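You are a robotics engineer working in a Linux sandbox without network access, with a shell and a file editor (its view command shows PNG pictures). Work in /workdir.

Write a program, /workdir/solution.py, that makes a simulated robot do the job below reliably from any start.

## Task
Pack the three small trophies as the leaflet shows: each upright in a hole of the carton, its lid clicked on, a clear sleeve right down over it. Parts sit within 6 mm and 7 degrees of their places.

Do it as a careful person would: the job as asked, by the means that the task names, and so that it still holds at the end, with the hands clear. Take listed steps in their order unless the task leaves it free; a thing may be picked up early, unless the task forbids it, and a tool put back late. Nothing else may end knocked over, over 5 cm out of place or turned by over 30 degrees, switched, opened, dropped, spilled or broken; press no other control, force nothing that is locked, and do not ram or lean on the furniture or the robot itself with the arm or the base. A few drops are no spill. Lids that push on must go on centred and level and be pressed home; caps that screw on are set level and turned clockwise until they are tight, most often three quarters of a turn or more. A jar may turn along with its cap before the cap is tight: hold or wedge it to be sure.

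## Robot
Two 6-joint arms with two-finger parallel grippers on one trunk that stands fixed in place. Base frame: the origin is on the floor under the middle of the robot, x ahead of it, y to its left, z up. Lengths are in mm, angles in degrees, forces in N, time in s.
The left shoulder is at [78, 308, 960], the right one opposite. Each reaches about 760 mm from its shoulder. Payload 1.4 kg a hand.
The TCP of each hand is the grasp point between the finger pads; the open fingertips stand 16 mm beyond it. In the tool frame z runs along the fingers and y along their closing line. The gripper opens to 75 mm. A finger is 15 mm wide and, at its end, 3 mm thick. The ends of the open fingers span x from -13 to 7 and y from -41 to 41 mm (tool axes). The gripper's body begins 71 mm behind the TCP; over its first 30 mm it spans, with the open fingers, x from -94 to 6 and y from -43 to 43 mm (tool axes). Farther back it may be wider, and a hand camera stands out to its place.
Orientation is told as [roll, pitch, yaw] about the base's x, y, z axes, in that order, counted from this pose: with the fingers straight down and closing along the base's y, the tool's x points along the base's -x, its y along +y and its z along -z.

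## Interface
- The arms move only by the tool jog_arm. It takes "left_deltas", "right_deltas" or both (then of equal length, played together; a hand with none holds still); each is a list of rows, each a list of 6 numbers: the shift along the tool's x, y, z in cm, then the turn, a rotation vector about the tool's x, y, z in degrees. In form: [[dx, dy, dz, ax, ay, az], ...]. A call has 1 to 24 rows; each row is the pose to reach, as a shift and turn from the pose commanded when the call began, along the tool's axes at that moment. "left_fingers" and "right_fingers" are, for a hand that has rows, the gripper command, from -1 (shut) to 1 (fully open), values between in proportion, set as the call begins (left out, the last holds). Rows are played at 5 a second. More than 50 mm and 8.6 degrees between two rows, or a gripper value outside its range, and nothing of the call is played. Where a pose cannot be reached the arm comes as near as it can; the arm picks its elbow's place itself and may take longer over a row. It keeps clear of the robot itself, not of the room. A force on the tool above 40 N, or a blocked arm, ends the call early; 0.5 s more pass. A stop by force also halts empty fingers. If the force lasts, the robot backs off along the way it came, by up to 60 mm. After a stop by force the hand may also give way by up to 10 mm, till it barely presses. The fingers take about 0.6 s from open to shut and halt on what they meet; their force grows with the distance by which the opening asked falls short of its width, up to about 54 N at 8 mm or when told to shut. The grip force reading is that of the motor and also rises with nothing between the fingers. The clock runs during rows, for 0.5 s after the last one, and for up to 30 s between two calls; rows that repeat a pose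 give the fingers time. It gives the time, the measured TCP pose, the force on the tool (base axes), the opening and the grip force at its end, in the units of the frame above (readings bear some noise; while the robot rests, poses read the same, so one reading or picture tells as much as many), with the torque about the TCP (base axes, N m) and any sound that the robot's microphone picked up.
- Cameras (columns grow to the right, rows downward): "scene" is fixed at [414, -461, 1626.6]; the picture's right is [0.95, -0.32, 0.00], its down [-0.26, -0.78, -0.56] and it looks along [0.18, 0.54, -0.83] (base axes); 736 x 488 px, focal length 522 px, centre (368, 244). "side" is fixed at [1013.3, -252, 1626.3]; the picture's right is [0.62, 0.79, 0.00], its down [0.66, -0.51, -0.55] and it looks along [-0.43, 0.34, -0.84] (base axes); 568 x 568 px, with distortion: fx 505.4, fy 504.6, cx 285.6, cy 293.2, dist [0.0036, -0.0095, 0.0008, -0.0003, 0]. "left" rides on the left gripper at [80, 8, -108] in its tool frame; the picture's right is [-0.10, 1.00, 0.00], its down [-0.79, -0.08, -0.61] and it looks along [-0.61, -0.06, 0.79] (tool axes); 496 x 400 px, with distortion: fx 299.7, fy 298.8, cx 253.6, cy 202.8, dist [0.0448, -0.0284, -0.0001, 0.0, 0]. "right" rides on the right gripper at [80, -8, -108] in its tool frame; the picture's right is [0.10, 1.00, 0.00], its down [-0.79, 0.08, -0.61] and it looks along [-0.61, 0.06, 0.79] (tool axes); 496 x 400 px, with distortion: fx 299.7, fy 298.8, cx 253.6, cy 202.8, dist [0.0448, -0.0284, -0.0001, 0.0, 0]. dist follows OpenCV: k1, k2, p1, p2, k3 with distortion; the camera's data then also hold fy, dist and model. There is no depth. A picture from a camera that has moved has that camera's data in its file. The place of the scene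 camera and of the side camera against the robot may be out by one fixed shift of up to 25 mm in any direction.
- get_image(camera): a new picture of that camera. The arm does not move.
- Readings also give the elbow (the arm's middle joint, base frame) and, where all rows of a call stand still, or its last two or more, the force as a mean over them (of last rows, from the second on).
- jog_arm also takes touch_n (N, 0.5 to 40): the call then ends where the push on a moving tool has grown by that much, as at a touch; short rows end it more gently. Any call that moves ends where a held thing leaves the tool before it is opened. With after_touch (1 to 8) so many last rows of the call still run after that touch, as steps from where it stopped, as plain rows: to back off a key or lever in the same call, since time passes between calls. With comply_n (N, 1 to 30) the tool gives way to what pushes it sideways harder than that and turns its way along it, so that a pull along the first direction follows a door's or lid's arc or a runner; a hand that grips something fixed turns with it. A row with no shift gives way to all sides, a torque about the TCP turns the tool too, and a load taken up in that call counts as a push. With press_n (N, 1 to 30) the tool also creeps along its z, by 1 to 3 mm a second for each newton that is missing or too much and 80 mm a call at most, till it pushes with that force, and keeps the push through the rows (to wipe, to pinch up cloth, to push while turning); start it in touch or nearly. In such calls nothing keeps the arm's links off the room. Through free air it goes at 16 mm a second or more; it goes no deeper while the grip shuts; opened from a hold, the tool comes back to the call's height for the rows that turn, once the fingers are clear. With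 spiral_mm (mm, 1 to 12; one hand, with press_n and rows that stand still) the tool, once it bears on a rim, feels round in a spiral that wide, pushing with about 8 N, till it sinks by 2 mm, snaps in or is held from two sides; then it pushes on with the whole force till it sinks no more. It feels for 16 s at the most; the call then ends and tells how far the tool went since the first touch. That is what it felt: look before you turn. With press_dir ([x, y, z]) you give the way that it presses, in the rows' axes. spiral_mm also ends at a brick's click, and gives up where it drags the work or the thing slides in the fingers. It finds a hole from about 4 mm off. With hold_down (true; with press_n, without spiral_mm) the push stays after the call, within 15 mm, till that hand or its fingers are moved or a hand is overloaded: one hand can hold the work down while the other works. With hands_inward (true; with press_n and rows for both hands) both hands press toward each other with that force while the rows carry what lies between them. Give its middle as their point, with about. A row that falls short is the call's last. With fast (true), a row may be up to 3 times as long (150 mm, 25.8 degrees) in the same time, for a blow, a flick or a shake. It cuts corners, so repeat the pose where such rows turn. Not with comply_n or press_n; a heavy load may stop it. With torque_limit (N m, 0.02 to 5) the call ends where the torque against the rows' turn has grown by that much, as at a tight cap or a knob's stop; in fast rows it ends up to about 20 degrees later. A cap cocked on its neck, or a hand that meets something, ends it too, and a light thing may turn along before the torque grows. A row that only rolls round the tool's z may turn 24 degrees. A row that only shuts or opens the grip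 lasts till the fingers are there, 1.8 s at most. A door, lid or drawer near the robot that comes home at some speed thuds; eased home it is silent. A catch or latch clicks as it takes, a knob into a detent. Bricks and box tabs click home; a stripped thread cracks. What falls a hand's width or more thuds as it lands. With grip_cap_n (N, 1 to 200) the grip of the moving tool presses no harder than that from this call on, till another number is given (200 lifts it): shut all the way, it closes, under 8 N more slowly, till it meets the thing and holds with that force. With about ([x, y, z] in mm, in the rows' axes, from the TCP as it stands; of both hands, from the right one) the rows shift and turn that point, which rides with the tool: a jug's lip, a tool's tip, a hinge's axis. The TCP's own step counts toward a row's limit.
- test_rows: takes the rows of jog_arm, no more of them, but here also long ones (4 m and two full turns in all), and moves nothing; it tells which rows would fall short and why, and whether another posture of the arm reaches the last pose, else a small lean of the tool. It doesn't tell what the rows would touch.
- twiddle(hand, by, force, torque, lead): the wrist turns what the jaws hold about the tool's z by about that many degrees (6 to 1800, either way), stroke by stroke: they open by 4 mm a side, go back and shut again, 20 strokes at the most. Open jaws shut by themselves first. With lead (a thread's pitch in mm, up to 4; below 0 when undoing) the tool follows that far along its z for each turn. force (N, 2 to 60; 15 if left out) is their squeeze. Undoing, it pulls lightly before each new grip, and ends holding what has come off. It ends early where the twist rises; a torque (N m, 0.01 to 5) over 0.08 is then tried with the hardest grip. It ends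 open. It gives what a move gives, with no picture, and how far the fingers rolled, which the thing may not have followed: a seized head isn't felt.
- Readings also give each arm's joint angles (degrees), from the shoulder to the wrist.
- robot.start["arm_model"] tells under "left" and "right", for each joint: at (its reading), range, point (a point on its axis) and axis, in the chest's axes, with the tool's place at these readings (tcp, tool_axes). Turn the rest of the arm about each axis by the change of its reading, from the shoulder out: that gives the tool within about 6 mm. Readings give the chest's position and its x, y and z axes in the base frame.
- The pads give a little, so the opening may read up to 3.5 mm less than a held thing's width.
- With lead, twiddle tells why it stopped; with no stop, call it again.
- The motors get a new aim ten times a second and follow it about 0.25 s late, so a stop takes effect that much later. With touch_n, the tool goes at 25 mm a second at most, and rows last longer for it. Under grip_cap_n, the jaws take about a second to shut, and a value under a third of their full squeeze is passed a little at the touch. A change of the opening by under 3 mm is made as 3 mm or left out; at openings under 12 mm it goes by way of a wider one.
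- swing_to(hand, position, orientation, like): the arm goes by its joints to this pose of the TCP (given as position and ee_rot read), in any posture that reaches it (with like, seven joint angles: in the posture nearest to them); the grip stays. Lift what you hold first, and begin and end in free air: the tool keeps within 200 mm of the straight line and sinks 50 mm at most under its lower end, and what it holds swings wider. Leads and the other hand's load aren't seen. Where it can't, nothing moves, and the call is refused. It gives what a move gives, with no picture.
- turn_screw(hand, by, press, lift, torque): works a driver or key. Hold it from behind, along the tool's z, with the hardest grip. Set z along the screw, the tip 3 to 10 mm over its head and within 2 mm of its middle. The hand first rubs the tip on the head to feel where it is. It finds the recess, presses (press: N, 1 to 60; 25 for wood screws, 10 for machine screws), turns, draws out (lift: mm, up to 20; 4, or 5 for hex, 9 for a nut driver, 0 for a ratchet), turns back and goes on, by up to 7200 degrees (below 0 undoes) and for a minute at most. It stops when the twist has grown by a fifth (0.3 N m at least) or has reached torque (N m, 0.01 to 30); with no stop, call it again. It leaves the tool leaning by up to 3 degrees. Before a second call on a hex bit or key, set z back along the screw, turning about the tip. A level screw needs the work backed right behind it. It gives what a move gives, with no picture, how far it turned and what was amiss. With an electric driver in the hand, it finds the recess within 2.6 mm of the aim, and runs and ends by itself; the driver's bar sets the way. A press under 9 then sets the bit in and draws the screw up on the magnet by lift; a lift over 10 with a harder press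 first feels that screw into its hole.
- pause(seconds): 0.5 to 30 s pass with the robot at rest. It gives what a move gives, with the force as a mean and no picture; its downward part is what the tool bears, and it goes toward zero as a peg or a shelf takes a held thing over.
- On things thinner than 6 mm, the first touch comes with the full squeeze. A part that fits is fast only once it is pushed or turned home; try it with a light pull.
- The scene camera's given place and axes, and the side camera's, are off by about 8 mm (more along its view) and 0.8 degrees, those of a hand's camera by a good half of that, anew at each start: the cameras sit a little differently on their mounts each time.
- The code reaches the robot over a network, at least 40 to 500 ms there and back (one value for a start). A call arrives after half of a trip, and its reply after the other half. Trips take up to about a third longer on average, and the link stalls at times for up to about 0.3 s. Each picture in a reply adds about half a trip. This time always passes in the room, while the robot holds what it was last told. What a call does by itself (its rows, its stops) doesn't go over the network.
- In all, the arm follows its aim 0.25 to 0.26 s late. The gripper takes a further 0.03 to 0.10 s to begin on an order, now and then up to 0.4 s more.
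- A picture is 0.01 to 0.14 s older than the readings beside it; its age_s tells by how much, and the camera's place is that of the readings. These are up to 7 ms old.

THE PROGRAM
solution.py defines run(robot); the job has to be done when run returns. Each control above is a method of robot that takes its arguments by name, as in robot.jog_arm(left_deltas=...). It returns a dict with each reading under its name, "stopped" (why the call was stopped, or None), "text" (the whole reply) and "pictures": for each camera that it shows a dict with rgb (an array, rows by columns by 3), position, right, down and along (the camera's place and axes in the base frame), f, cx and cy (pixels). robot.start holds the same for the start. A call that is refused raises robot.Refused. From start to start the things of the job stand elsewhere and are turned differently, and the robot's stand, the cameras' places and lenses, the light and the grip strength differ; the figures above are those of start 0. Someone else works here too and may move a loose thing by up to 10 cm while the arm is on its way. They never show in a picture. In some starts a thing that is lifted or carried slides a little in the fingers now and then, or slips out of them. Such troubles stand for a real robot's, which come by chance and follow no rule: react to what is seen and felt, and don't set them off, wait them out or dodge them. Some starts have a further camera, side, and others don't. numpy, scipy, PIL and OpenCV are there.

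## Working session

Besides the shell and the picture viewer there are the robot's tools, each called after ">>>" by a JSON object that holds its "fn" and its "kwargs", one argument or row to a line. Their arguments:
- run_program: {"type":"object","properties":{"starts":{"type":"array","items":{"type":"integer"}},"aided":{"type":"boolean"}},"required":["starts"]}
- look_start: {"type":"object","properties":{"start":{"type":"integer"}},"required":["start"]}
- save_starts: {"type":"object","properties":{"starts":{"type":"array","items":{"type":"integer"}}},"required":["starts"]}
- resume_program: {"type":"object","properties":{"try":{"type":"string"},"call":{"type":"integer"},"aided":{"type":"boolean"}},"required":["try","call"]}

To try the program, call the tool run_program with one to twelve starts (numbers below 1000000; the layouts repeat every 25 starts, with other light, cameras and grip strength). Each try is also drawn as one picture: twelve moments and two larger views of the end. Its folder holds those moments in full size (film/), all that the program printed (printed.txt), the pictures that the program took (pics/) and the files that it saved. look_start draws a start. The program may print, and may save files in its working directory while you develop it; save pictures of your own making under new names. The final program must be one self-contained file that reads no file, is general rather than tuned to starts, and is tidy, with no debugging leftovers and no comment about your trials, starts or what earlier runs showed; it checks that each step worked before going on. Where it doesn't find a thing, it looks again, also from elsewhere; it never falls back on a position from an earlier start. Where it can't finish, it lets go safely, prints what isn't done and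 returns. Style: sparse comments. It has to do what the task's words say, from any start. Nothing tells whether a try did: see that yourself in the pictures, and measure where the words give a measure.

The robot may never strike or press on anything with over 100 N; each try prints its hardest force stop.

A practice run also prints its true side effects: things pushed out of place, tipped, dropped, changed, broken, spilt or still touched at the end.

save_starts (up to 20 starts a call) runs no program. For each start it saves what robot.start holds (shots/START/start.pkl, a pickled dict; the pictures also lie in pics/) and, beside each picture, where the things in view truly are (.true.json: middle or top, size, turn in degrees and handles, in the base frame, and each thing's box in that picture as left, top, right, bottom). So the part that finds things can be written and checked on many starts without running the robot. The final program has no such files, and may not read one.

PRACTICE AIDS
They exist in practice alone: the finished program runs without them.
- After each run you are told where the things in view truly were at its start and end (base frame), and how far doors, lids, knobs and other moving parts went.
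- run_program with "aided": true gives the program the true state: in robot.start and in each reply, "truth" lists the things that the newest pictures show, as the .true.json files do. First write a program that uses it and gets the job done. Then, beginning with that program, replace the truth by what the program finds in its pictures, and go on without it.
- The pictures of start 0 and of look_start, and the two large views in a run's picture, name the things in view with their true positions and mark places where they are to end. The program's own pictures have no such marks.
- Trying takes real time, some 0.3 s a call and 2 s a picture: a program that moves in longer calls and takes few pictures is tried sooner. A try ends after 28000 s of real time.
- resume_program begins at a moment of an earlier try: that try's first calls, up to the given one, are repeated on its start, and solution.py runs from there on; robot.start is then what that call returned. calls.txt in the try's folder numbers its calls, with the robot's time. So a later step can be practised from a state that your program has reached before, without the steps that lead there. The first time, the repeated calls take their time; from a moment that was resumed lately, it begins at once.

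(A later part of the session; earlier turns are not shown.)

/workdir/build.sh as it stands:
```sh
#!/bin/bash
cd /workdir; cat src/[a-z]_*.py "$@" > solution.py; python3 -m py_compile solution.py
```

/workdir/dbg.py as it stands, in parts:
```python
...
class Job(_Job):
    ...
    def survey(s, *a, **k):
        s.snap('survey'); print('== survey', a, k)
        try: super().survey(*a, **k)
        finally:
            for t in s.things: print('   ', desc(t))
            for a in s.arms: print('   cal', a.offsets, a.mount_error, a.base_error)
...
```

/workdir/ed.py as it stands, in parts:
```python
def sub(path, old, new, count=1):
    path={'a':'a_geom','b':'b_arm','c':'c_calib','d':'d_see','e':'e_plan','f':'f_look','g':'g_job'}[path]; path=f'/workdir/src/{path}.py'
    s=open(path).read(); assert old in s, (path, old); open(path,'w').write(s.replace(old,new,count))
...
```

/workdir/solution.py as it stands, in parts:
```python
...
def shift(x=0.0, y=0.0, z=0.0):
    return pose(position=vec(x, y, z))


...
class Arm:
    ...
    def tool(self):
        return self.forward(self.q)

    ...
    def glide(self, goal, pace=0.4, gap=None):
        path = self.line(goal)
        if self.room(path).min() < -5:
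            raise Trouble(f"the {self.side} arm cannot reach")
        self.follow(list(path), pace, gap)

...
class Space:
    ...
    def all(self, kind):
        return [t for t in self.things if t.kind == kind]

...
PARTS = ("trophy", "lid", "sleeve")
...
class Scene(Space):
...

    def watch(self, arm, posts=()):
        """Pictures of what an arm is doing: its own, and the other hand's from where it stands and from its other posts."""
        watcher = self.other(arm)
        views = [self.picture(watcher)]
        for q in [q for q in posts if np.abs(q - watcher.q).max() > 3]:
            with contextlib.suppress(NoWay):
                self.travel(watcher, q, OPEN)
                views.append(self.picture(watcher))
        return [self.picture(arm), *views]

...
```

```bash
cd /workdir && cat src/g_job.py; cat dev.py dbg.py opt.py
```

```text
# ---------------------------------------------------------------- the job

GRIP_FORCE = {"trophy": 25, "lid": 200, "sleeve": 16}
LIFT = {"trophy": 70, "lid": 40, "sleeve": 40}
# Heights over its seat: where a part arrives, and where it passes the hole's mouth, the cup's rim, the ribs or the cell's walls.
HOVER = {"trophy": 52, "lid": 26, "sleeve": 178}
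NARROWS = {"trophy": [(29, 14)], "lid": [(10, 1)], "sleeve": [(98, 80), (18, 3)]}
# What the other hand looks at meanwhile: heights over the seat, radius, and from what distance and elevation.
WATCHED = {"trophy": ((35, 70, 140), 25, 220, 45), "lid": ((-15, 25), 22, 160, 30), "sleeve": ((15, 25, 160), 36, 260, 35)}
MOST_TROUBLES = 20


class Job(Scene):
    def __init__(self, robot):
        super().__init__(robot)
        self.vacated, self.in_a_row = [], 0

    def look_posts(self, arm, part, tool, gap):
        """Postures just short of a grasp from which the part shows well: one from another angle, then the best."""
        pitch, back = grid([0, -15, 15, -30, 30, -45, 45, -60, 60], [APPROACH, APPROACH + 30])
        q = arm.inverse(tool @ turn("y", pitch) @ shift(z=-back))
        able = [0, *np.flatnonzero((arm.room(q) > 3) & (self.clearance(arm, q, gap) > 15))]
        q, pitch, back = q[able], pitch[able], back[able]
        views = [self.last_view[arm].imagined(posture, gap) for posture in q]
        shown = [len(in_sight(part, view, self.things)[0]) * norm(np.cross(unit(view.frame[:3, 3] - part.middle), part.frame[:3, 2])) for view in views]
        merit = np.minimum(shown, 70) - np.abs(pitch) / 3 - back / 5
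        best = merit.argmax()
        return q[[(merit + np.minimum(np.abs(pitch - pitch[best]), 30)).argmax(), best]]

    def grasp(self, arm, part, tool):
        """Takes a part from where it rests, or from the other hand."""
        other, hold = self.other(arm), inv(tool) @ part.frame
        gap = opening(part.kind, inv(hold))
        for _ in range(3):
            views, prior = ([self.picture(other)], gripped(other, 2)) if other.held is part else ([], resting(part, 6))
            for q in self.look_posts(arm, part, part.frame @ inv(hold), gap):
                self.travel(arm, q, gap)
                views.insert(0, self.picture(arm))
            if self.track(views, [part], [prior]) < 8:
                break
        else:
            raise Trouble(f"the {part.kind} does not keep still")
        tool = part.frame @ inv(hold)
        if lean(inv(tool) @ arm.tool) > 8:
            self.travel(arm, arm.inverse(tool @ shift(z=-APPROACH)))
        for back in (APPROACH / 2, 0):
            arm.glide(tool @ shift(z=-back))
            arm.settle(tool @ shift(z=-back), within=1.3, tries=2)
        arm.send([arm.aim], 0, grip_cap_n=GRIP_FORCE[part.kind])
        height = along(inv(hold), 6)[2]
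        if abs(arm.gap - width(part.kind, inv(hold))) > 6:
            self.let_go(arm, gap)
            raise Trouble(f"the {arm.side} hand missed the {part.kind}")
        hold = inv(arm.tool) @ part.frame @ shift(z=height)
        centred = shift(*hold[:3, 3] * [1, 0, 1]) @ turn("y", np.degrees(np.arctan2(hold[0, 2], hold[2, 2])))
        part.frame = arm.tool @ moved_onto(hold, centred) @ shift(z=-height)
        arm.take(part)

    def let_go(self, arm, least_gap=0.0):
        arm.release(max(arm.gap + 20, least_gap))
        arm.glide(arm.tool @ shift(z=-APPROACH))

    def rate_seat(self, arm, part, cell, grips):
        return self.rate(arm, part, self.seat(part.kind, cell), grips, HOVER[part.kind], 6 if part.kind == "lid" else 1)

    def rank_cells(self, kind):
        """A handicap for each open cell: how much harder the others get once it is filled."""
        ghosts = {cell: Thing(kind, self.seat(kind, cell)) for cell in self.open_cells(kind)}

        def effort(cell):
            return np.mean([min(8, self.rate_seat(arm, ghosts[cell], cell, SETTING_HOLDS[kind])[0].min()) for arm in self.arms])

        now, harm = {cell: effort(cell) for cell in ghosts}, {}
        for cell, ghost in ghosts.items():
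            self.things.append(ghost)
            harm[cell] = sum(effort(later) - now[later] for later in ghosts if later != cell)
            self.things.pop()
        return harm

    def setting_costs(self, arm, part, cells):
        return np.min([self.rate_seat(arm, part, cell, SETTING_HOLDS[part.kind])[0] + handicap for cell, handicap in cells.items()], 0)

    def fetch(self, parts, cells):
        """Picks up the part that takes the least trouble to get to one of the cells."""
        kind, options = parts[0].kind, []
        sets = {arm: self.setting_costs(arm, parts[0], cells) for arm in self.arms}
        for arm, part in itertools.product(self.arms, parts):
            lift = HOVER[kind] if self.over_carton(part) else LIFT[kind]
            # A part at the end of the reach goes first, while the way to it is free.
            urgency = max(min(norm((part.frame - a.base)[:2, 3]) for a in self.arms) - 720, 0) / 4
            # A part held low has to change hands once, one held by its top twice; the last resort is to put it down on the way.
            for grips, onward in ((SETTING_HOLDS, sets[arm]), (LOW_HOLDS, sets[self.other(arm)].min() + 3.5), (TOP_HOLDS, sets[arm].min() + 7)):
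                if kind in grips:
                    costs, tools = self.rate(arm, part, part.frame, grips[kind], lift)
                    costs += np.minimum(onward, 20) - urgency + self.in_a_row * (self.random.random(len(costs)) + self.random.random())
                    options.append((costs.min(), arm, part, tools[costs.argmin()], lift))
        cost, arm, part, tool, lift = min(options, key=lambda option: option[0])
        if cost == np.inf:
            raise Trouble(f"no {kind} can be reached")
        self.park(self.other(arm))
        self.grasp(arm, part, tool)
        if lean(part.frame) < 5 and not self.over_carton(part):
            self.vacated.append(part.frame[:3, 3])
        arm.glide(shift(z=lift) @ arm.tool)

    def over_carton(self, part):
        return (np.abs(place(inv(self.carton.frame), part.middle)[0, :2]) < [135, 55]).all()

    def hand_over(self, giver, cells):
        taker, part = self.other(giver), giver.held
        if part.kind not in LOW_HOLDS:
            meeting = None
        elif at_top(part.kind, inv(giver.hold)):
            grips = LOW_HOLDS[part.kind]
            meeting = self.meeting(giver, grips, 2 * np.abs(grips[:, 2, 2] - 0.3) + self.setting_costs(giver, part, cells).min())
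        else:
            meeting = self.meeting(giver, SETTING_HOLDS[part.kind], self.setting_costs(taker, part, cells))
        if meeting is None:
            return self.put_down(giver)
        gives, takes = meeting
        self.park(taker)
        self.travel(giver, giver.inverse(gives))
        self.grasp(taker, part, giver.tool @ inv(gives) @ takes)
        self.let_go(giver)
        self.park(giver)

    def put_down(self, arm):
        """Lays the held part on a free spot, if it can be where the other hand reaches it."""
        part, options = arm.held, []
        for spot in [*self.vacated, *place(self.bench, self.random.uniform([180, -90, 0], [400, 130, 0], (60, 3)))]:
            frame = shift(*spot) @ turn("z", self.random.uniform(0, 360)) @ (LYING_TROPHY if part.kind == "trophy" else np.eye(4))
            if self.distance(place(frame, part.skin()) * [1, 1, 0] + along(self.bench, 32) * UP, [part]).min() > 15:
                costs, tools = self.rate(arm, part, frame, inv(arm.hold)[None], 60)
                again = self.rate(self.other(arm), part, frame, SETTING_HOLDS[part.kind], 60)[0].min()
                options.append((costs[0] + min(again, 10), tools[0]))
        cost, tool = min(options, key=lambda option: option[0], default=(np.inf, None))
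        if cost == np.inf:
            raise Trouble(f"no room to put the {part.kind} down")
        self.park(self.other(arm))
        self.travel(arm, arm.inverse(shift(z=60) @ tool))
        arm.glide(tool)
        self.let_go(arm)

    def bearer(self, kind, cell):
        return self.placed("trophy", cell) if kind == "lid" else self.carton

    def line_up(self, arm, cell, posts, height, within):
        """Brings the held part over its seat, as the cameras see them; returns the tool's pose at the seat."""
        part, lid = arm.held, self.placed("lid", cell)
        below = [self.bearer(part.kind, cell)] + [lid] * (height == HOVER["sleeve"])
        for _ in range(6):
            surprise = self.track(self.watch(arm, posts), [part, *below], [gripped(arm), *(resting(thing, 4) for thing in below)])
            seat = self.seat(part.kind, cell)
            if part.kind == "sleeve" and height > SLEEVE_HEIGHT / 2:
                # Till it is over the ribs, a sleeve follows the trophy's lean.
                seat = shift(*0.7 * (lid.frame - seat)[:2, 3]) @ seat
            goal, off = moved_onto(part.frame, seat) @ inv(arm.hold), inv(seat) @ part.frame
            if norm(off[:2, 3]) > 5 or lean(off) > 2:
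                arm.glide(shift(z=height) @ goal)
            arm.settle(shift(z=height) @ goal, arm.hold[:3, 3], 0.7 * within)
            if surprise < 5 and norm(off[:2, 3]) < 3 * within and lean(off) < 2 * within:
                return goal
        raise Trouble(f"the {part.kind} will not line up")

    def creep(self, arm, goal, top, bottom):
        """Lowers the held part in small steps; tells whether it got down."""
        for height in np.repeat(np.arange(top - 3, bottom - 1, -3), 2):
            arm.settle(shift(z=height) @ goal, arm.hold[:3, 3], 1.2, 1)
            off = (arm.held.frame - shift(z=height) @ goal @ arm.hold)[:3, 3]
            if off[2] > 4.5 or norm(off[:2]) > 5:
                return False
        if arm.held.kind == "lid":
            arm.press(arm.held.frame[:3, 3], 22)
            return arm.snapped
        return True

    def lower(self, arm, cell, posts):
        part, arm.snapped = arm.held, False
        goal = self.line_up(arm, cell, posts, HOVER[part.kind], 2.5)
        for top, bottom in NARROWS[part.kind]:
            for _ in range(3):
                arm.glide(shift(z=top) @ goal)
                goal = self.line_up(arm, cell, posts, top, 1.5)
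                if self.creep(arm, goal, top, bottom):
                    break
            else:
                raise Trouble(f"the {part.kind} does not go home")
        if part.kind != "lid":
            arm.glide(shift(z=-1.5) @ goal, 0.2)
            if (part.frame - goal @ arm.hold)[2, 3] > 5:
                raise Trouble(f"the {part.kind} does not go right down")

    def watch_posts(self, arm, cell, tool):
        """Two postures from which the other hand sees the held part go into its seat."""
        part, watcher = arm.held, self.other(arm)
        heights, radius, distance, elevation = WATCHED[part.kind]
        points = place(self.seat(part.kind, cell), np.vstack([radius * SQUARE + z * UP for z in heights]))
        busy = arm.inverse(np.array([*shift(z=HOVER[part.kind] * np.array([0.2, 0, 0.5, 1])) @ tool, tool @ shift(z=-APPROACH)]))
        own, eyes, posts = [part] + [t for t in self.things if t.cell == cell], [(tool @ arm.mount)[:3, 3]], []
        for _ in range(2):
            q = self.viewpoint(self.last_view[watcher], points, distance, elevation, eyes, own, busy)
            if q is not None:
                posts.append(q)
                eyes = [(watcher.forward(q) @ watcher.mount)[:3, 3]]
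        return posts

    def set_in(self, arm, cell, tool):
        """Sets the held part in its place while the other hand watches."""
        part, watcher = arm.held, self.other(arm)
        base, hover = self.bearer(part.kind, cell), shift(z=HOVER[part.kind]) @ tool
        self.park(watcher)
        self.travel(arm, arm.inverse(hover))
        posts = self.watch_posts(arm, cell, tool)
        if posts:
            self.travel(watcher, posts[0], OPEN)
        try:
            self.lower(arm, cell, posts)
        except Trouble:
            arm.glide(shift(z=max(hover[2, 3] - arm.tool[2, 3], 5)) @ arm.tool)
            raise
        part.frame = moved_onto(part.frame, self.seat(part.kind, cell))
        self.let_go(arm)
        part.cell = cell
        self.track(self.watch(arm, posts), [part, base], [resting(part, 1.5, 5), resting(base, 3)])
        if not self.seated(part, cell):
            part.cell = None
            raise Trouble(f"the {part.kind} did not stay in its place")

    def advance(self, kind):
        """Takes the next step toward having one more part of a kind in its place."""
        cells, arm = self.rank_cells(kind), next((arm for arm in self.arms if arm.held), None)
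        if arm is None:
            parts = [part for part in self.all(kind) if part.cell is None]
            if not parts:
                raise Trouble(f"a {kind} is nowhere to be seen")
            return self.fetch([part for part in parts if self.over_carton(part)] or parts, cells)
        if arm.held.kind != kind:
            return self.put_down(arm)
        rated = {cell: self.rate_seat(arm, arm.held, cell, inv(arm.hold)[None]) for cell in cells}
        cell = min(cells, key=lambda cell: rated[cell][0][0] + cells[cell])
        costs, tools = rated[cell]
        return self.set_in(arm, cell, tools[0]) if costs[0] < np.inf else self.hand_over(arm, cells)

    def pack(self):
        self.explore()
        troubles, fresh = 0, False
        for _ in range(70):
            try:
                if not fresh:
                    self.survey(widely=self.in_a_row > 1)
                    fresh = True
                kind = next((kind for kind in PARTS if self.open_cells(kind)), None)
                if kind is None:
                    return
                self.advance(kind)
                self.in_a_row = 0
            except Trouble as trouble:
                print(f"Trying again: {trouble}.")
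                troubles, self.in_a_row, fresh = troubles + 1, self.in_a_row + 1, False
                if troubles > MOST_TROUBLES or self.in_a_row > 4:
                    break
        raise Trouble("too much went wrong")

    def withdraw(self):
        for arm in sorted(self.arms, key=lambda arm: arm.held is not None):
            with contextlib.suppress(Trouble):
                if arm.held:
                    self.put_down(arm)
                self.park(arm)


def run(robot):
    job = Job(robot)
    try:
        job.pack()
    except (Trouble, robot.Refused) as trouble:
        print(f"Giving up: {trouble}.")
    job.withdraw()
    missing = [f"{kind} in cell {cell + 1}" for kind in PARTS for cell in range(3) if not job.placed(kind, cell)]
    print("Not done: " + ", ".join(missing) + "." if missing else "All three trophies are packed.")
# ---- dev harness
import pickle, sys, time, traceback
np.set_printoptions(suppress=True, precision=2, linewidth=200)
class Rec:
    def __init__(s, robot):
        s.r = robot; s.start = robot.start; s.Refused = robot.Refused; s.log = [robot.start]; s.last = robot.start
    def __getattr__(s, n):
        def f(**k):
            r = getattr(s.r, n)(**k); r['call'] = (n, dict(k)); s.log.append(r); s.last = r
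            if n == 'get_image': r['tag'] = ''; print(f'  #{len(s.log)-1} pic', k['camera'])
            else:
                sd = 'right' if 'right_deltas' in k else 'left'
                ex = {a: b for a, b in r.items() if a not in s.start and 'allow' not in a and 'mean force' not in a and a not in ('call', 'truth')}
                print(f'  #{len(s.log)-1} t={r["clock"]}', sd[0], len(k.get(sd + '_deltas', [])), {a: (np.round(b, 2).tolist()) for a, b in k.items() if 'deltas' not in a} or '', 'p', r[sd + '_position'], 'F', r[sd + '_contact_force'], 'gap', r[sd + '_finger_gap'], r[sd + '_finger_force'], r['stopped'] or '', ex or '')
            sys.stdout.flush()
            return r
        return f
def harness(body):
    def run(robot):
        out = sys.stdout; sys.stdout = open('log.txt', 'w'); rb = Rec(robot)
        try: body(rb)
        except Exception: traceback.print_exc(file=sys.stdout); traceback.print_exc(file=out)
        finally: pickle.dump(rb.log, open('log.pkl', 'wb')); sys.stdout.flush(); sys.stdout = out
    return run
# ---- dev: tracing
SNAPS = []
KIND = {'three-cell carton':'carton','small crate':'crate','small trophy':'trophy','small lid':'lid','clear sleeve':'sleeve'}
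def desc(t): return f'{t.kind}{"" if t.cell is None else t.cell} {t.frame[:3,3].round(1)} ax{t.frame[:3,2].round(2)} m{t.match:.2f} n{t.seen} e{t.evidence:.1f}'
_Job = Job
class Job(_Job):
    def snap(s, what, **k):
        SNAPS.append(dict(what=what, n=len(s.robot.log)-1, cal=[np.r_[a.offsets,a.mount_error,a.base_error] for a in s.arms], bench=s.bench,
            things=[(t.kind,t.frame.copy(),t.cell) for t in s.things], vacated=list(s.vacated),
            arms=[dict(motor=a.motor.copy(),aim=a.aim.copy(),slack=a.slack.copy(),bent=a.bent.copy(),gap=a.gap,held=s.things.index(a.held) if a.held in s.things else None,hold=a.hold) for a in s.arms], **k))
        return SNAPS[-1]
    def picture(s, arm):
        v = super().picture(arm); v.i = len(s.robot.log)-1
        SNAPS.append(dict(what='view', n=v.i, side=s.arms.index(arm), bent=v.bent, gap=v.gap, other=v.other_state[1:])); return v
    def track(s, views, things, priors, *a, **k):
        sn = s.snap('track', views=[v.i for v in views], which=[s.things.index(t) for t in things], priors=priors); b=[t.frame for t in things]; t0=time.process_time()
        try: return super().track(views, things, priors, *a, **k)
        finally:
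            sn['after']=[t.frame.copy() for t in things]
            for t,f in zip(things,b): print(f'   track#{sn["n"]}', desc(t), 'moved', (t.frame-f)[:3,3].round(1), f'{lean(inv(f)@t.frame):.1f}deg {time.process_time()-t0:.1f}s')
    def survey(s, *a, **k):
        s.snap('survey'); print('== survey', a, k)
        try: super().survey(*a, **k)
        finally:
            for t in s.things: print('   ', desc(t))
            for a in s.arms: print('   cal', a.offsets, a.mount_error, a.base_error)
    def advance(s, kind, *a):
        s.snap('advance'); print(f'== advance {kind} #{len(s.robot.log)-1} t={s.robot.last.get("clock")}')
        if kind in STOP_AT: raise SystemExit
        return super().advance(kind, *a)
    def grasp(s, arm, part, tool, *a):
        h=inv(part.frame)@tool; print(f'== grasp {arm.side} {desc(part)} h{h[2,3]:.0f} tilt {(180-lean(h))*np.sign(-h[2,0]):.0f} q', arm.inverse(tool)); return super().grasp(arm,part,tool,*a)
    def set_in(s, arm, cell, tool):
        print(f'== set_in {arm.side} cell {cell} q', arm.inverse(tool)); return super().set_in(arm,cell,tool)
    def put_down(s, arm): print('== put_down'); return super().put_down(arm)
    def seated(s, part, cell):
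        off = inv(s.seat(part.kind, cell)) @ part.frame; r = super().seated(part, cell)
        if norm(off[:3,3])<40: print('   seated?', part.kind, cell, off[:3,3].round(1), f'{lean(off):.1f}', r)
        return r
STOP_AT = ()
_run = run
def body(rb):
    try: _run(rb)
    except SystemExit: pass
    finally: pickle.dump(SNAPS, open('snaps.pkl','wb'))
def run(robot):
    harness(body)(robot)
    L=[l.strip()[:150] for l in open('log.txt') if l.startswith(('Trying','Giving','Not done','All three'))]; print('\n'.join(L))
_settle = Arm.settle
def settle(a, goal, point=(0,0,0), *x, **k):
    m = lambda: (place(a.tool, np.array([point], float)) - place(goal, np.array([point], float)))[0].round(1)
    b, n = m(), len(a.robot.log); _settle(a, goal, point, *x, **k)
    if len(a.robot.log) > n: print('  # settle', len(a.robot.log)-n, b, '->', m())
Arm.settle = settle
_creep = _Job.creep
def creep(s, arm, goal, *a):
    r = _creep(s, arm, goal, *a); print('   creep', a, r, (arm.held.frame - goal @ arm.hold)[:3,3].round(1), f'#{len(s.robot.log)-1}'); return r
_Job.creep = creep
MOST_TROUBLES = 5
```

```bash
cd /workdir && cat ed.py sv.py fk.sh ev.sh seg.sh && cat ld.py && wc -l fake.py
```

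```text
def sub(path, old, new, count=1):
    path={'a':'a_geom','b':'b_arm','c':'c_calib','d':'d_see','e':'e_plan','f':'f_look','g':'g_job'}[path]; path=f'/workdir/src/{path}.py'
    s=open(path).read(); assert old in s, (path, old); open(path,'w').write(s.replace(old,new,count))
def block(path, start, end, new):
    p={'a':'a_geom','b':'b_arm','c':'c_calib','d':'d_see','e':'e_plan','f':'f_look','g':'g_job'}[path]; p=f'/workdir/src/{p}.py'
    s=open(p).read(); i=s.index(start); j=s.index(end,i+1) if end else len(s); open(p,'w').write(s[:i]+new+s[j:])
# sv.py runs : redo all logged surveys
exec(open('ld.py').read())
from multiprocessing import Pool
def redo(run,k):
    S=load(run)[1]; i=[i for i,s in enumerate(S) if s['what']=='survey'][k]; j=next((j for j in range(i+1,len(S)) if S[j]['what']!='view'),len(S))
    sn=dict(S[i]); sn['cal']=S[min(j,len(S)-1)].get('cal',sn['cal']); J=restore(run,sn); V=[getview(run,J,s['n']) for s in S[i+1:j]]
    J.look_round=lambda w:V; J.calibration.solve=lambda *a:0
    try: J.survey()
    except Trouble as e: print(e)
    return J,V
def one(run):
    out=[]
    for k in range(sum(s['what']=='survey' for s in load(run)[1])):
        J,V=redo(run,k); T=[(KIND.get(u['name']),np.array(u['centre'])) for v in V for u in v.truth or []]
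        bad=lambda t:'' if t.seen==0 or not T or any(k==t.kind and norm(c-t.middle)<30 for k,c in T) else '!'
        out.append(f'{run[9:]}.{k} {len(V)}v '+' '.join(f'{t.kind[:2]}{t.evidence:.1f}{bad(t)}' if t.seen else t.kind[:2] for t in J.things[1:])+('' if len(J.things)==11 else ' MISSING'))
    return out
if __name__=='__main__':
    runs=[os.path.basename(p) for a in sys.argv[1:] for p in sorted(glob.glob(f'runs/{a}*'))]
    print('\n'.join(sum(Pool(2).map(one,runs,1),[])))
#!/bin/bash
cd /workdir; export OMP_NUM_THREADS=1 OPENBLAS_NUM_THREADS=1; python3 fake.py "range($1,$2,2)" > /tmp/o1 & python3 fake.py "range($1+1,$2,2)" > /tmp/o2; wait; cat /tmp/o1 /tmp/o2 | sort -n > /tmp/fk.txt; grep -E '!|PUT|NOVIEW|FAIL|s[LR]_' /tmp/fk.txt | sed 's/  */ /g'; echo total $(wc -l < /tmp/fk.txt) doubles $(grep -o 'tR_' /tmp/fk.txt | wc -l)
#!/bin/bash
# events only
cat /workdir/runs/$1/log.txt | sed "s/  */ /g;s/\[ /[/g" | grep -v '^ #' | cut -c1-${2:-170}
#!/bin/bash
# seg.sh run from to [width] : log lines between call numbers
awk -v a=$2 -v b=$3 '{ if (match($0,/^  #[0-9]+/)) n=substr($0,4,RLENGTH-3)+0; if (n>=a && n<=b) print }' /workdir/runs/$1/log.txt | sed "s/'left_fingers'/f/;s/'right_fingers'/f/;s/'grip_cap_n'/cap/;s/  */ /g;s/\[ /[/g;s/, / /g;s/ t=[0-9.]*//;s/ [0-9.]*s$//" | grep -v ' pic ' | cut -c1-${4:-170}
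import pickle,time,types,glob,sys
for f in sorted(glob.glob('/workdir/src/[a-z]_*.py')): exec(compile(open(f).read(),f,'exec'))
np.set_printoptions(suppress=True,precision=2,linewidth=220)
from sheet import sheet
def loadlog(run): return pickle.load(open(glob.glob(f'/workdir/runs/{run}*/log.pkl')[0],'rb'))
def track(run,side):
    log=loadlog(run); a=Arm(types.SimpleNamespace(start=log[0]),side); T=a.forward(a.aim)
    for i,r in enumerate(log[1:],1):
        n,k=r['call']
        if 'clock' not in r: continue
        a.read(r)
        if side+'_deltas' in k: T=T@from_step(np.array(k[side+'_deltas'][-1])*[10,10,10,1,1,1])
        elif n!='pause': continue
        ax,at=a.axes(a.motor); p=a.forward(a.motor)[:3,3]
        tau=(ax*(np.cross((p-at)/1000,r[side+'_contact_force'])+r[side+'_wrist_torque'])).sum(1)
        yield i,r,a.inverse(T),a.motor,tau
exec(open('/workdir/aid.py').read())
def views(run,first=None,cal=True):
    log=loadlog(run); s=int(glob.glob(f'/workdir/runs/{run}*')[0].split('start')[1]); rb=types.SimpleNamespace(start=log[0],last=log[0]); W,L,R=setup(rb,s); V=[]
    for i,r in enumerate(log):
        if 'clock' in r:
            for a in W.arms: a.read(r)
        if 'tag' in r:
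            c=list(r['pictures'])[0]; k=c=='right'; v=View(r['pictures'][c],W.arms[k],W.arms[1-k]); v.i=i; v.truth=r.get('truth'); V.append(v)
    return W,V
def overlay(v,things,others=(),z=2,crop=None):
    im=cv2.resize((255*(v.rgb[...,::-1]/255.)**.75).astype(np.uint8),None,fx=z,fy=z,interpolation=cv2.INTER_CUBIC); U=[]
    for t in things:
        eye=v.frame[:3,3]; p,n,c=outline(t.kind,place(inv(t.frame),eye)[0]); p=place(t.frame,p); u=v.project(p)
        ok=(sample(v.layers()[2],u)>.99)&~hidden(eye,p,[o for o in others if o is not t],*v.other)
        for a in u[ok]: cv2.circle(im,tuple(((a+.5)*z*16-8).astype(int)),16,(0,0,255),-1,cv2.LINE_AA,4); U.append(a)
    if crop and U:
        U=np.array(U); c=(U.max(0)+U.min(0))/2*z; h=(np.ptp(U,axis=0).max()/2+10)*z; k=crop/2/h
        im=cv2.warpAffine(im,np.array([[k,0,crop/2-k*c[0]],[0,k,crop/2-k*c[1]]]),(crop,crop))
    elif crop: return None
    return im
import os
def survey(run):
    log=loadlog(run); rb=types.SimpleNamespace(start=log[0],last=log[0]); A=[Arm(rb,'left'),Arm(rb,'right')]; V=[]
    for i,r in enumerate(log):
        if 'clock' in r:
            for a in A: a.read(r)
        if 'tag' in r:
            c=list(r['pictures'])[0]; k=c=='right'; v=View(r['pictures'][c],A[k],A[1-k]); v.i=i; V.append(v)
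    f=f'/tmp/cal_{run}.pkl'
    if not os.path.exists(f):
        C=Calibration(A)
        for a in A: C.measure_fingers(a,[v for v in V[:12] if v.arm is a])
        for v in V[:22]: C.add(v)
        C.solve([60,30,12,6,3,2,1.5,1.5]); pickle.dump([np.r_[a.offsets,a.mount_error,a.base_error] for a in A],open(f,'wb'))
    for a,o in zip(A,pickle.load(open(f,'rb'))): a.correct(o)
    W=Space(A); W.rb=rb; W.d=np.zeros(3); return W,V
R18=[f'018_start{s}/' for s in (2,64,22,17,35,0,8,34)]
def loadlog(run): return pickle.load(open(glob.glob(f'/workdir/runs/{run}'+('' if 'start' in run else '*')+'/log.pkl')[0],'rb'))
R18=[r[:-1] for r in R18]
def planmap(views,corner,extent,colour,level,others,cell=1.5):
    size=tuple(int(e/cell) for e in extent); height,width=views[0].rgb.shape[:2]; pixels=vec(np.arange(4,width,8),np.arange(4,height,8)[:,None]); total=0; floor=corner@shift(z=level)
    for view in views:
        st=np.maximum(-view.rays(pixels)[...,2],0); ground=view.on_plane(pixels[st>.4],floor[2,3]); st[st>.4]*=~hidden(view.frame[:3,3],ground,others,*view.other)
        weight=view.layers()[2]*cv2.resize(np.float32(ramp(st,.4,1)**2),(width,height))
        warp=view.lens@(inv(view.frame)@floor)[:3,[0,1,3]]*[cell,cell,1]
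        total+=cv2.warpPerspective(cv2.merge([cv2.blur(view.colour(colour),(3,3))*weight,weight]),warp,size,flags=cv2.INTER_LINEAR|cv2.WARP_INVERSE_MAP)*(view.frame[2,3]>floor[2,3]+30)
    return (total[...,0]/(total[...,1]+.05))[::-1]
def grey(a): return cv2.cvtColor(np.uint8(np.clip(a,0,1)*255),cv2.COLOR_GRAY2BGR)
def sideimg(t,v,H,R,k=8):
    eye=place(inv(t.frame),v.frame[:3,3])[0]; s=unit(np.cross(UP,eye)); h,r=np.meshgrid(np.arange(-8,H+8,1/k),np.arange(-R,R,1/k))
    u=v.project(place(t.frame,r[...,None]*s+h[...,None]*UP)); w=sample(v.layers()[2],u)[...,None]*np.exp(-((h-eye[2])/norm(eye[:2])/.3)**2)[...,None]
    return np.dstack([sample(v.rgb.astype(np.float32),u)[...,::-1]*w,w])
def sideshow(tot,kind,H,R,k=8):
    im=np.uint8(255*np.clip(tot[...,:3]/(tot[...,3:]+1e-6)/255,0,1)**.7)
    for z0,r0,z1,r1,c in SURFACES[kind]:
        for s in (-1,1): cv2.line(im,(int((z0+8)*k),int((R+s*r0)*k)),(int((z1+8)*k),int((R+s*r1)*k)),(0,0,255) if c is not None else (255,255,255),1)
    for z in range(0,H+1,10): cv2.putText(im,str(z),(int((z+8)*k),14),0,.45,(255,255,255)); cv2.line(im,(int((z+8)*k),0),(int((z+8)*k),30),(255,255,255))
    return im
_L={}
def load(run):
    if run not in _L: _L.clear(); _L[run]=(pickle.load(open(f'/workdir/runs/{run}/log.pkl','rb')),pickle.load(open(f'/workdir/runs/{run}/snaps.pkl','rb')))
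    return _L[run]
def restore(run,sn):
    log,S=load(run); J=Job(types.SimpleNamespace(start=log[0])); J.bench=sn['bench']; J.things=[]
    for k,f,c in sn['things']: t=Thing(k,f); t.cell=c; J.things.append(t)
    J.carton=(J.all('carton') or [None])[0]; J.tray_top=12
    for a,c,s in zip(J.arms,sn['cal'],sn['arms']):
        a.correct(c); a.__dict__.update(s); a.held=None if s['held'] is None else J.things[s['held']]
    return J
def getview(run,J,n):
    log,S=load(run); s=next(s for s in S if s['what']=='view' and s['n']==n); a=J.arms[s['side']]; keep=dict(a.__dict__); f=a.held and a.held.frame
    v=View(log[n]['pictures'][a.side],a,J.other(a)); a.__dict__.update(keep); v.bent,v.gap=s['bent'],s['gap']; v.other_state=(J.other(a),*s['other']); v.i=n; v.truth=log[n].get('truth'); J.last_view[a]=v
    if a.held: a.held.frame=f
    return v
def tracks(run,only=None):
    for sn in load(run)[1]:
        if sn['what']=='track' and (only is None or sn['n'] in only):
            J=restore(run,sn); yield sn,J,[getview(run,J,n) for n in sn.get('views') or [sn['n']+1+k for k in range(len(sn['eyes']))]],[J.things[i] for i in sn['which']]
def label(im,s): return cv2.putText(im,s,(4,16),0,.55,(0,255,255),2)
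def tile(ims,cols,path='/tmp/o.png'):
    ims=[i for i in ims if i is not None]; ims+=[ims[0]*0]*(-len(ims)%cols); cv2.imwrite(path,np.vstack([np.hstack(ims[i:i+cols]) for i in range(0,len(ims),cols)]))
_tile=tile
def tile(ims,cols,path='/tmp/o.png'):
    _tile(ims,cols,path); im=cv2.imread(path); k=min(1,1600/im.shape[1]); cv2.imwrite(path,cv2.resize(im,None,fx=k,fy=k,interpolation=cv2.INTER_AREA))
61 fake.py
```

```bash
cd /workdir && cat > /tmp/e.py <<'EOF'
from ed import *
sub('f','''    def watch(self, arm, posts=()):''','''    def take_stock(self, widely):
        for again in range(3):
            self.survey(widely or again > 0)
            if all(len(self.all(kind)) == 3 for kind in PARTS):
                return

    def watch(self, arm, posts=()):''')
sub('g','self.survey(widely=self.in_a_row > 1)','self.take_stock(widely=self.in_a_row > 1)')
sub('g','''        except Trouble:
            arm.glide(shift(z=max(hover[2, 3] - arm.tool[2, 3], 5)) @ arm.tool)
            raise
''','''        except Trouble:
            if not (part.kind == "lid" and arm.snapped):
                arm.glide(shift(z=max(hover[2, 3] - arm.tool[2, 3], 5)) @ arm.tool)
                raise
''')
EOF
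PYTHONPATH=. python3 /tmp/e.py && echo "MOST_TROUBLES = 8" > opt.py && ./build.sh dev.py dbg.py opt.py && wc -l solution.py
```

```text
1637 solution.py
```

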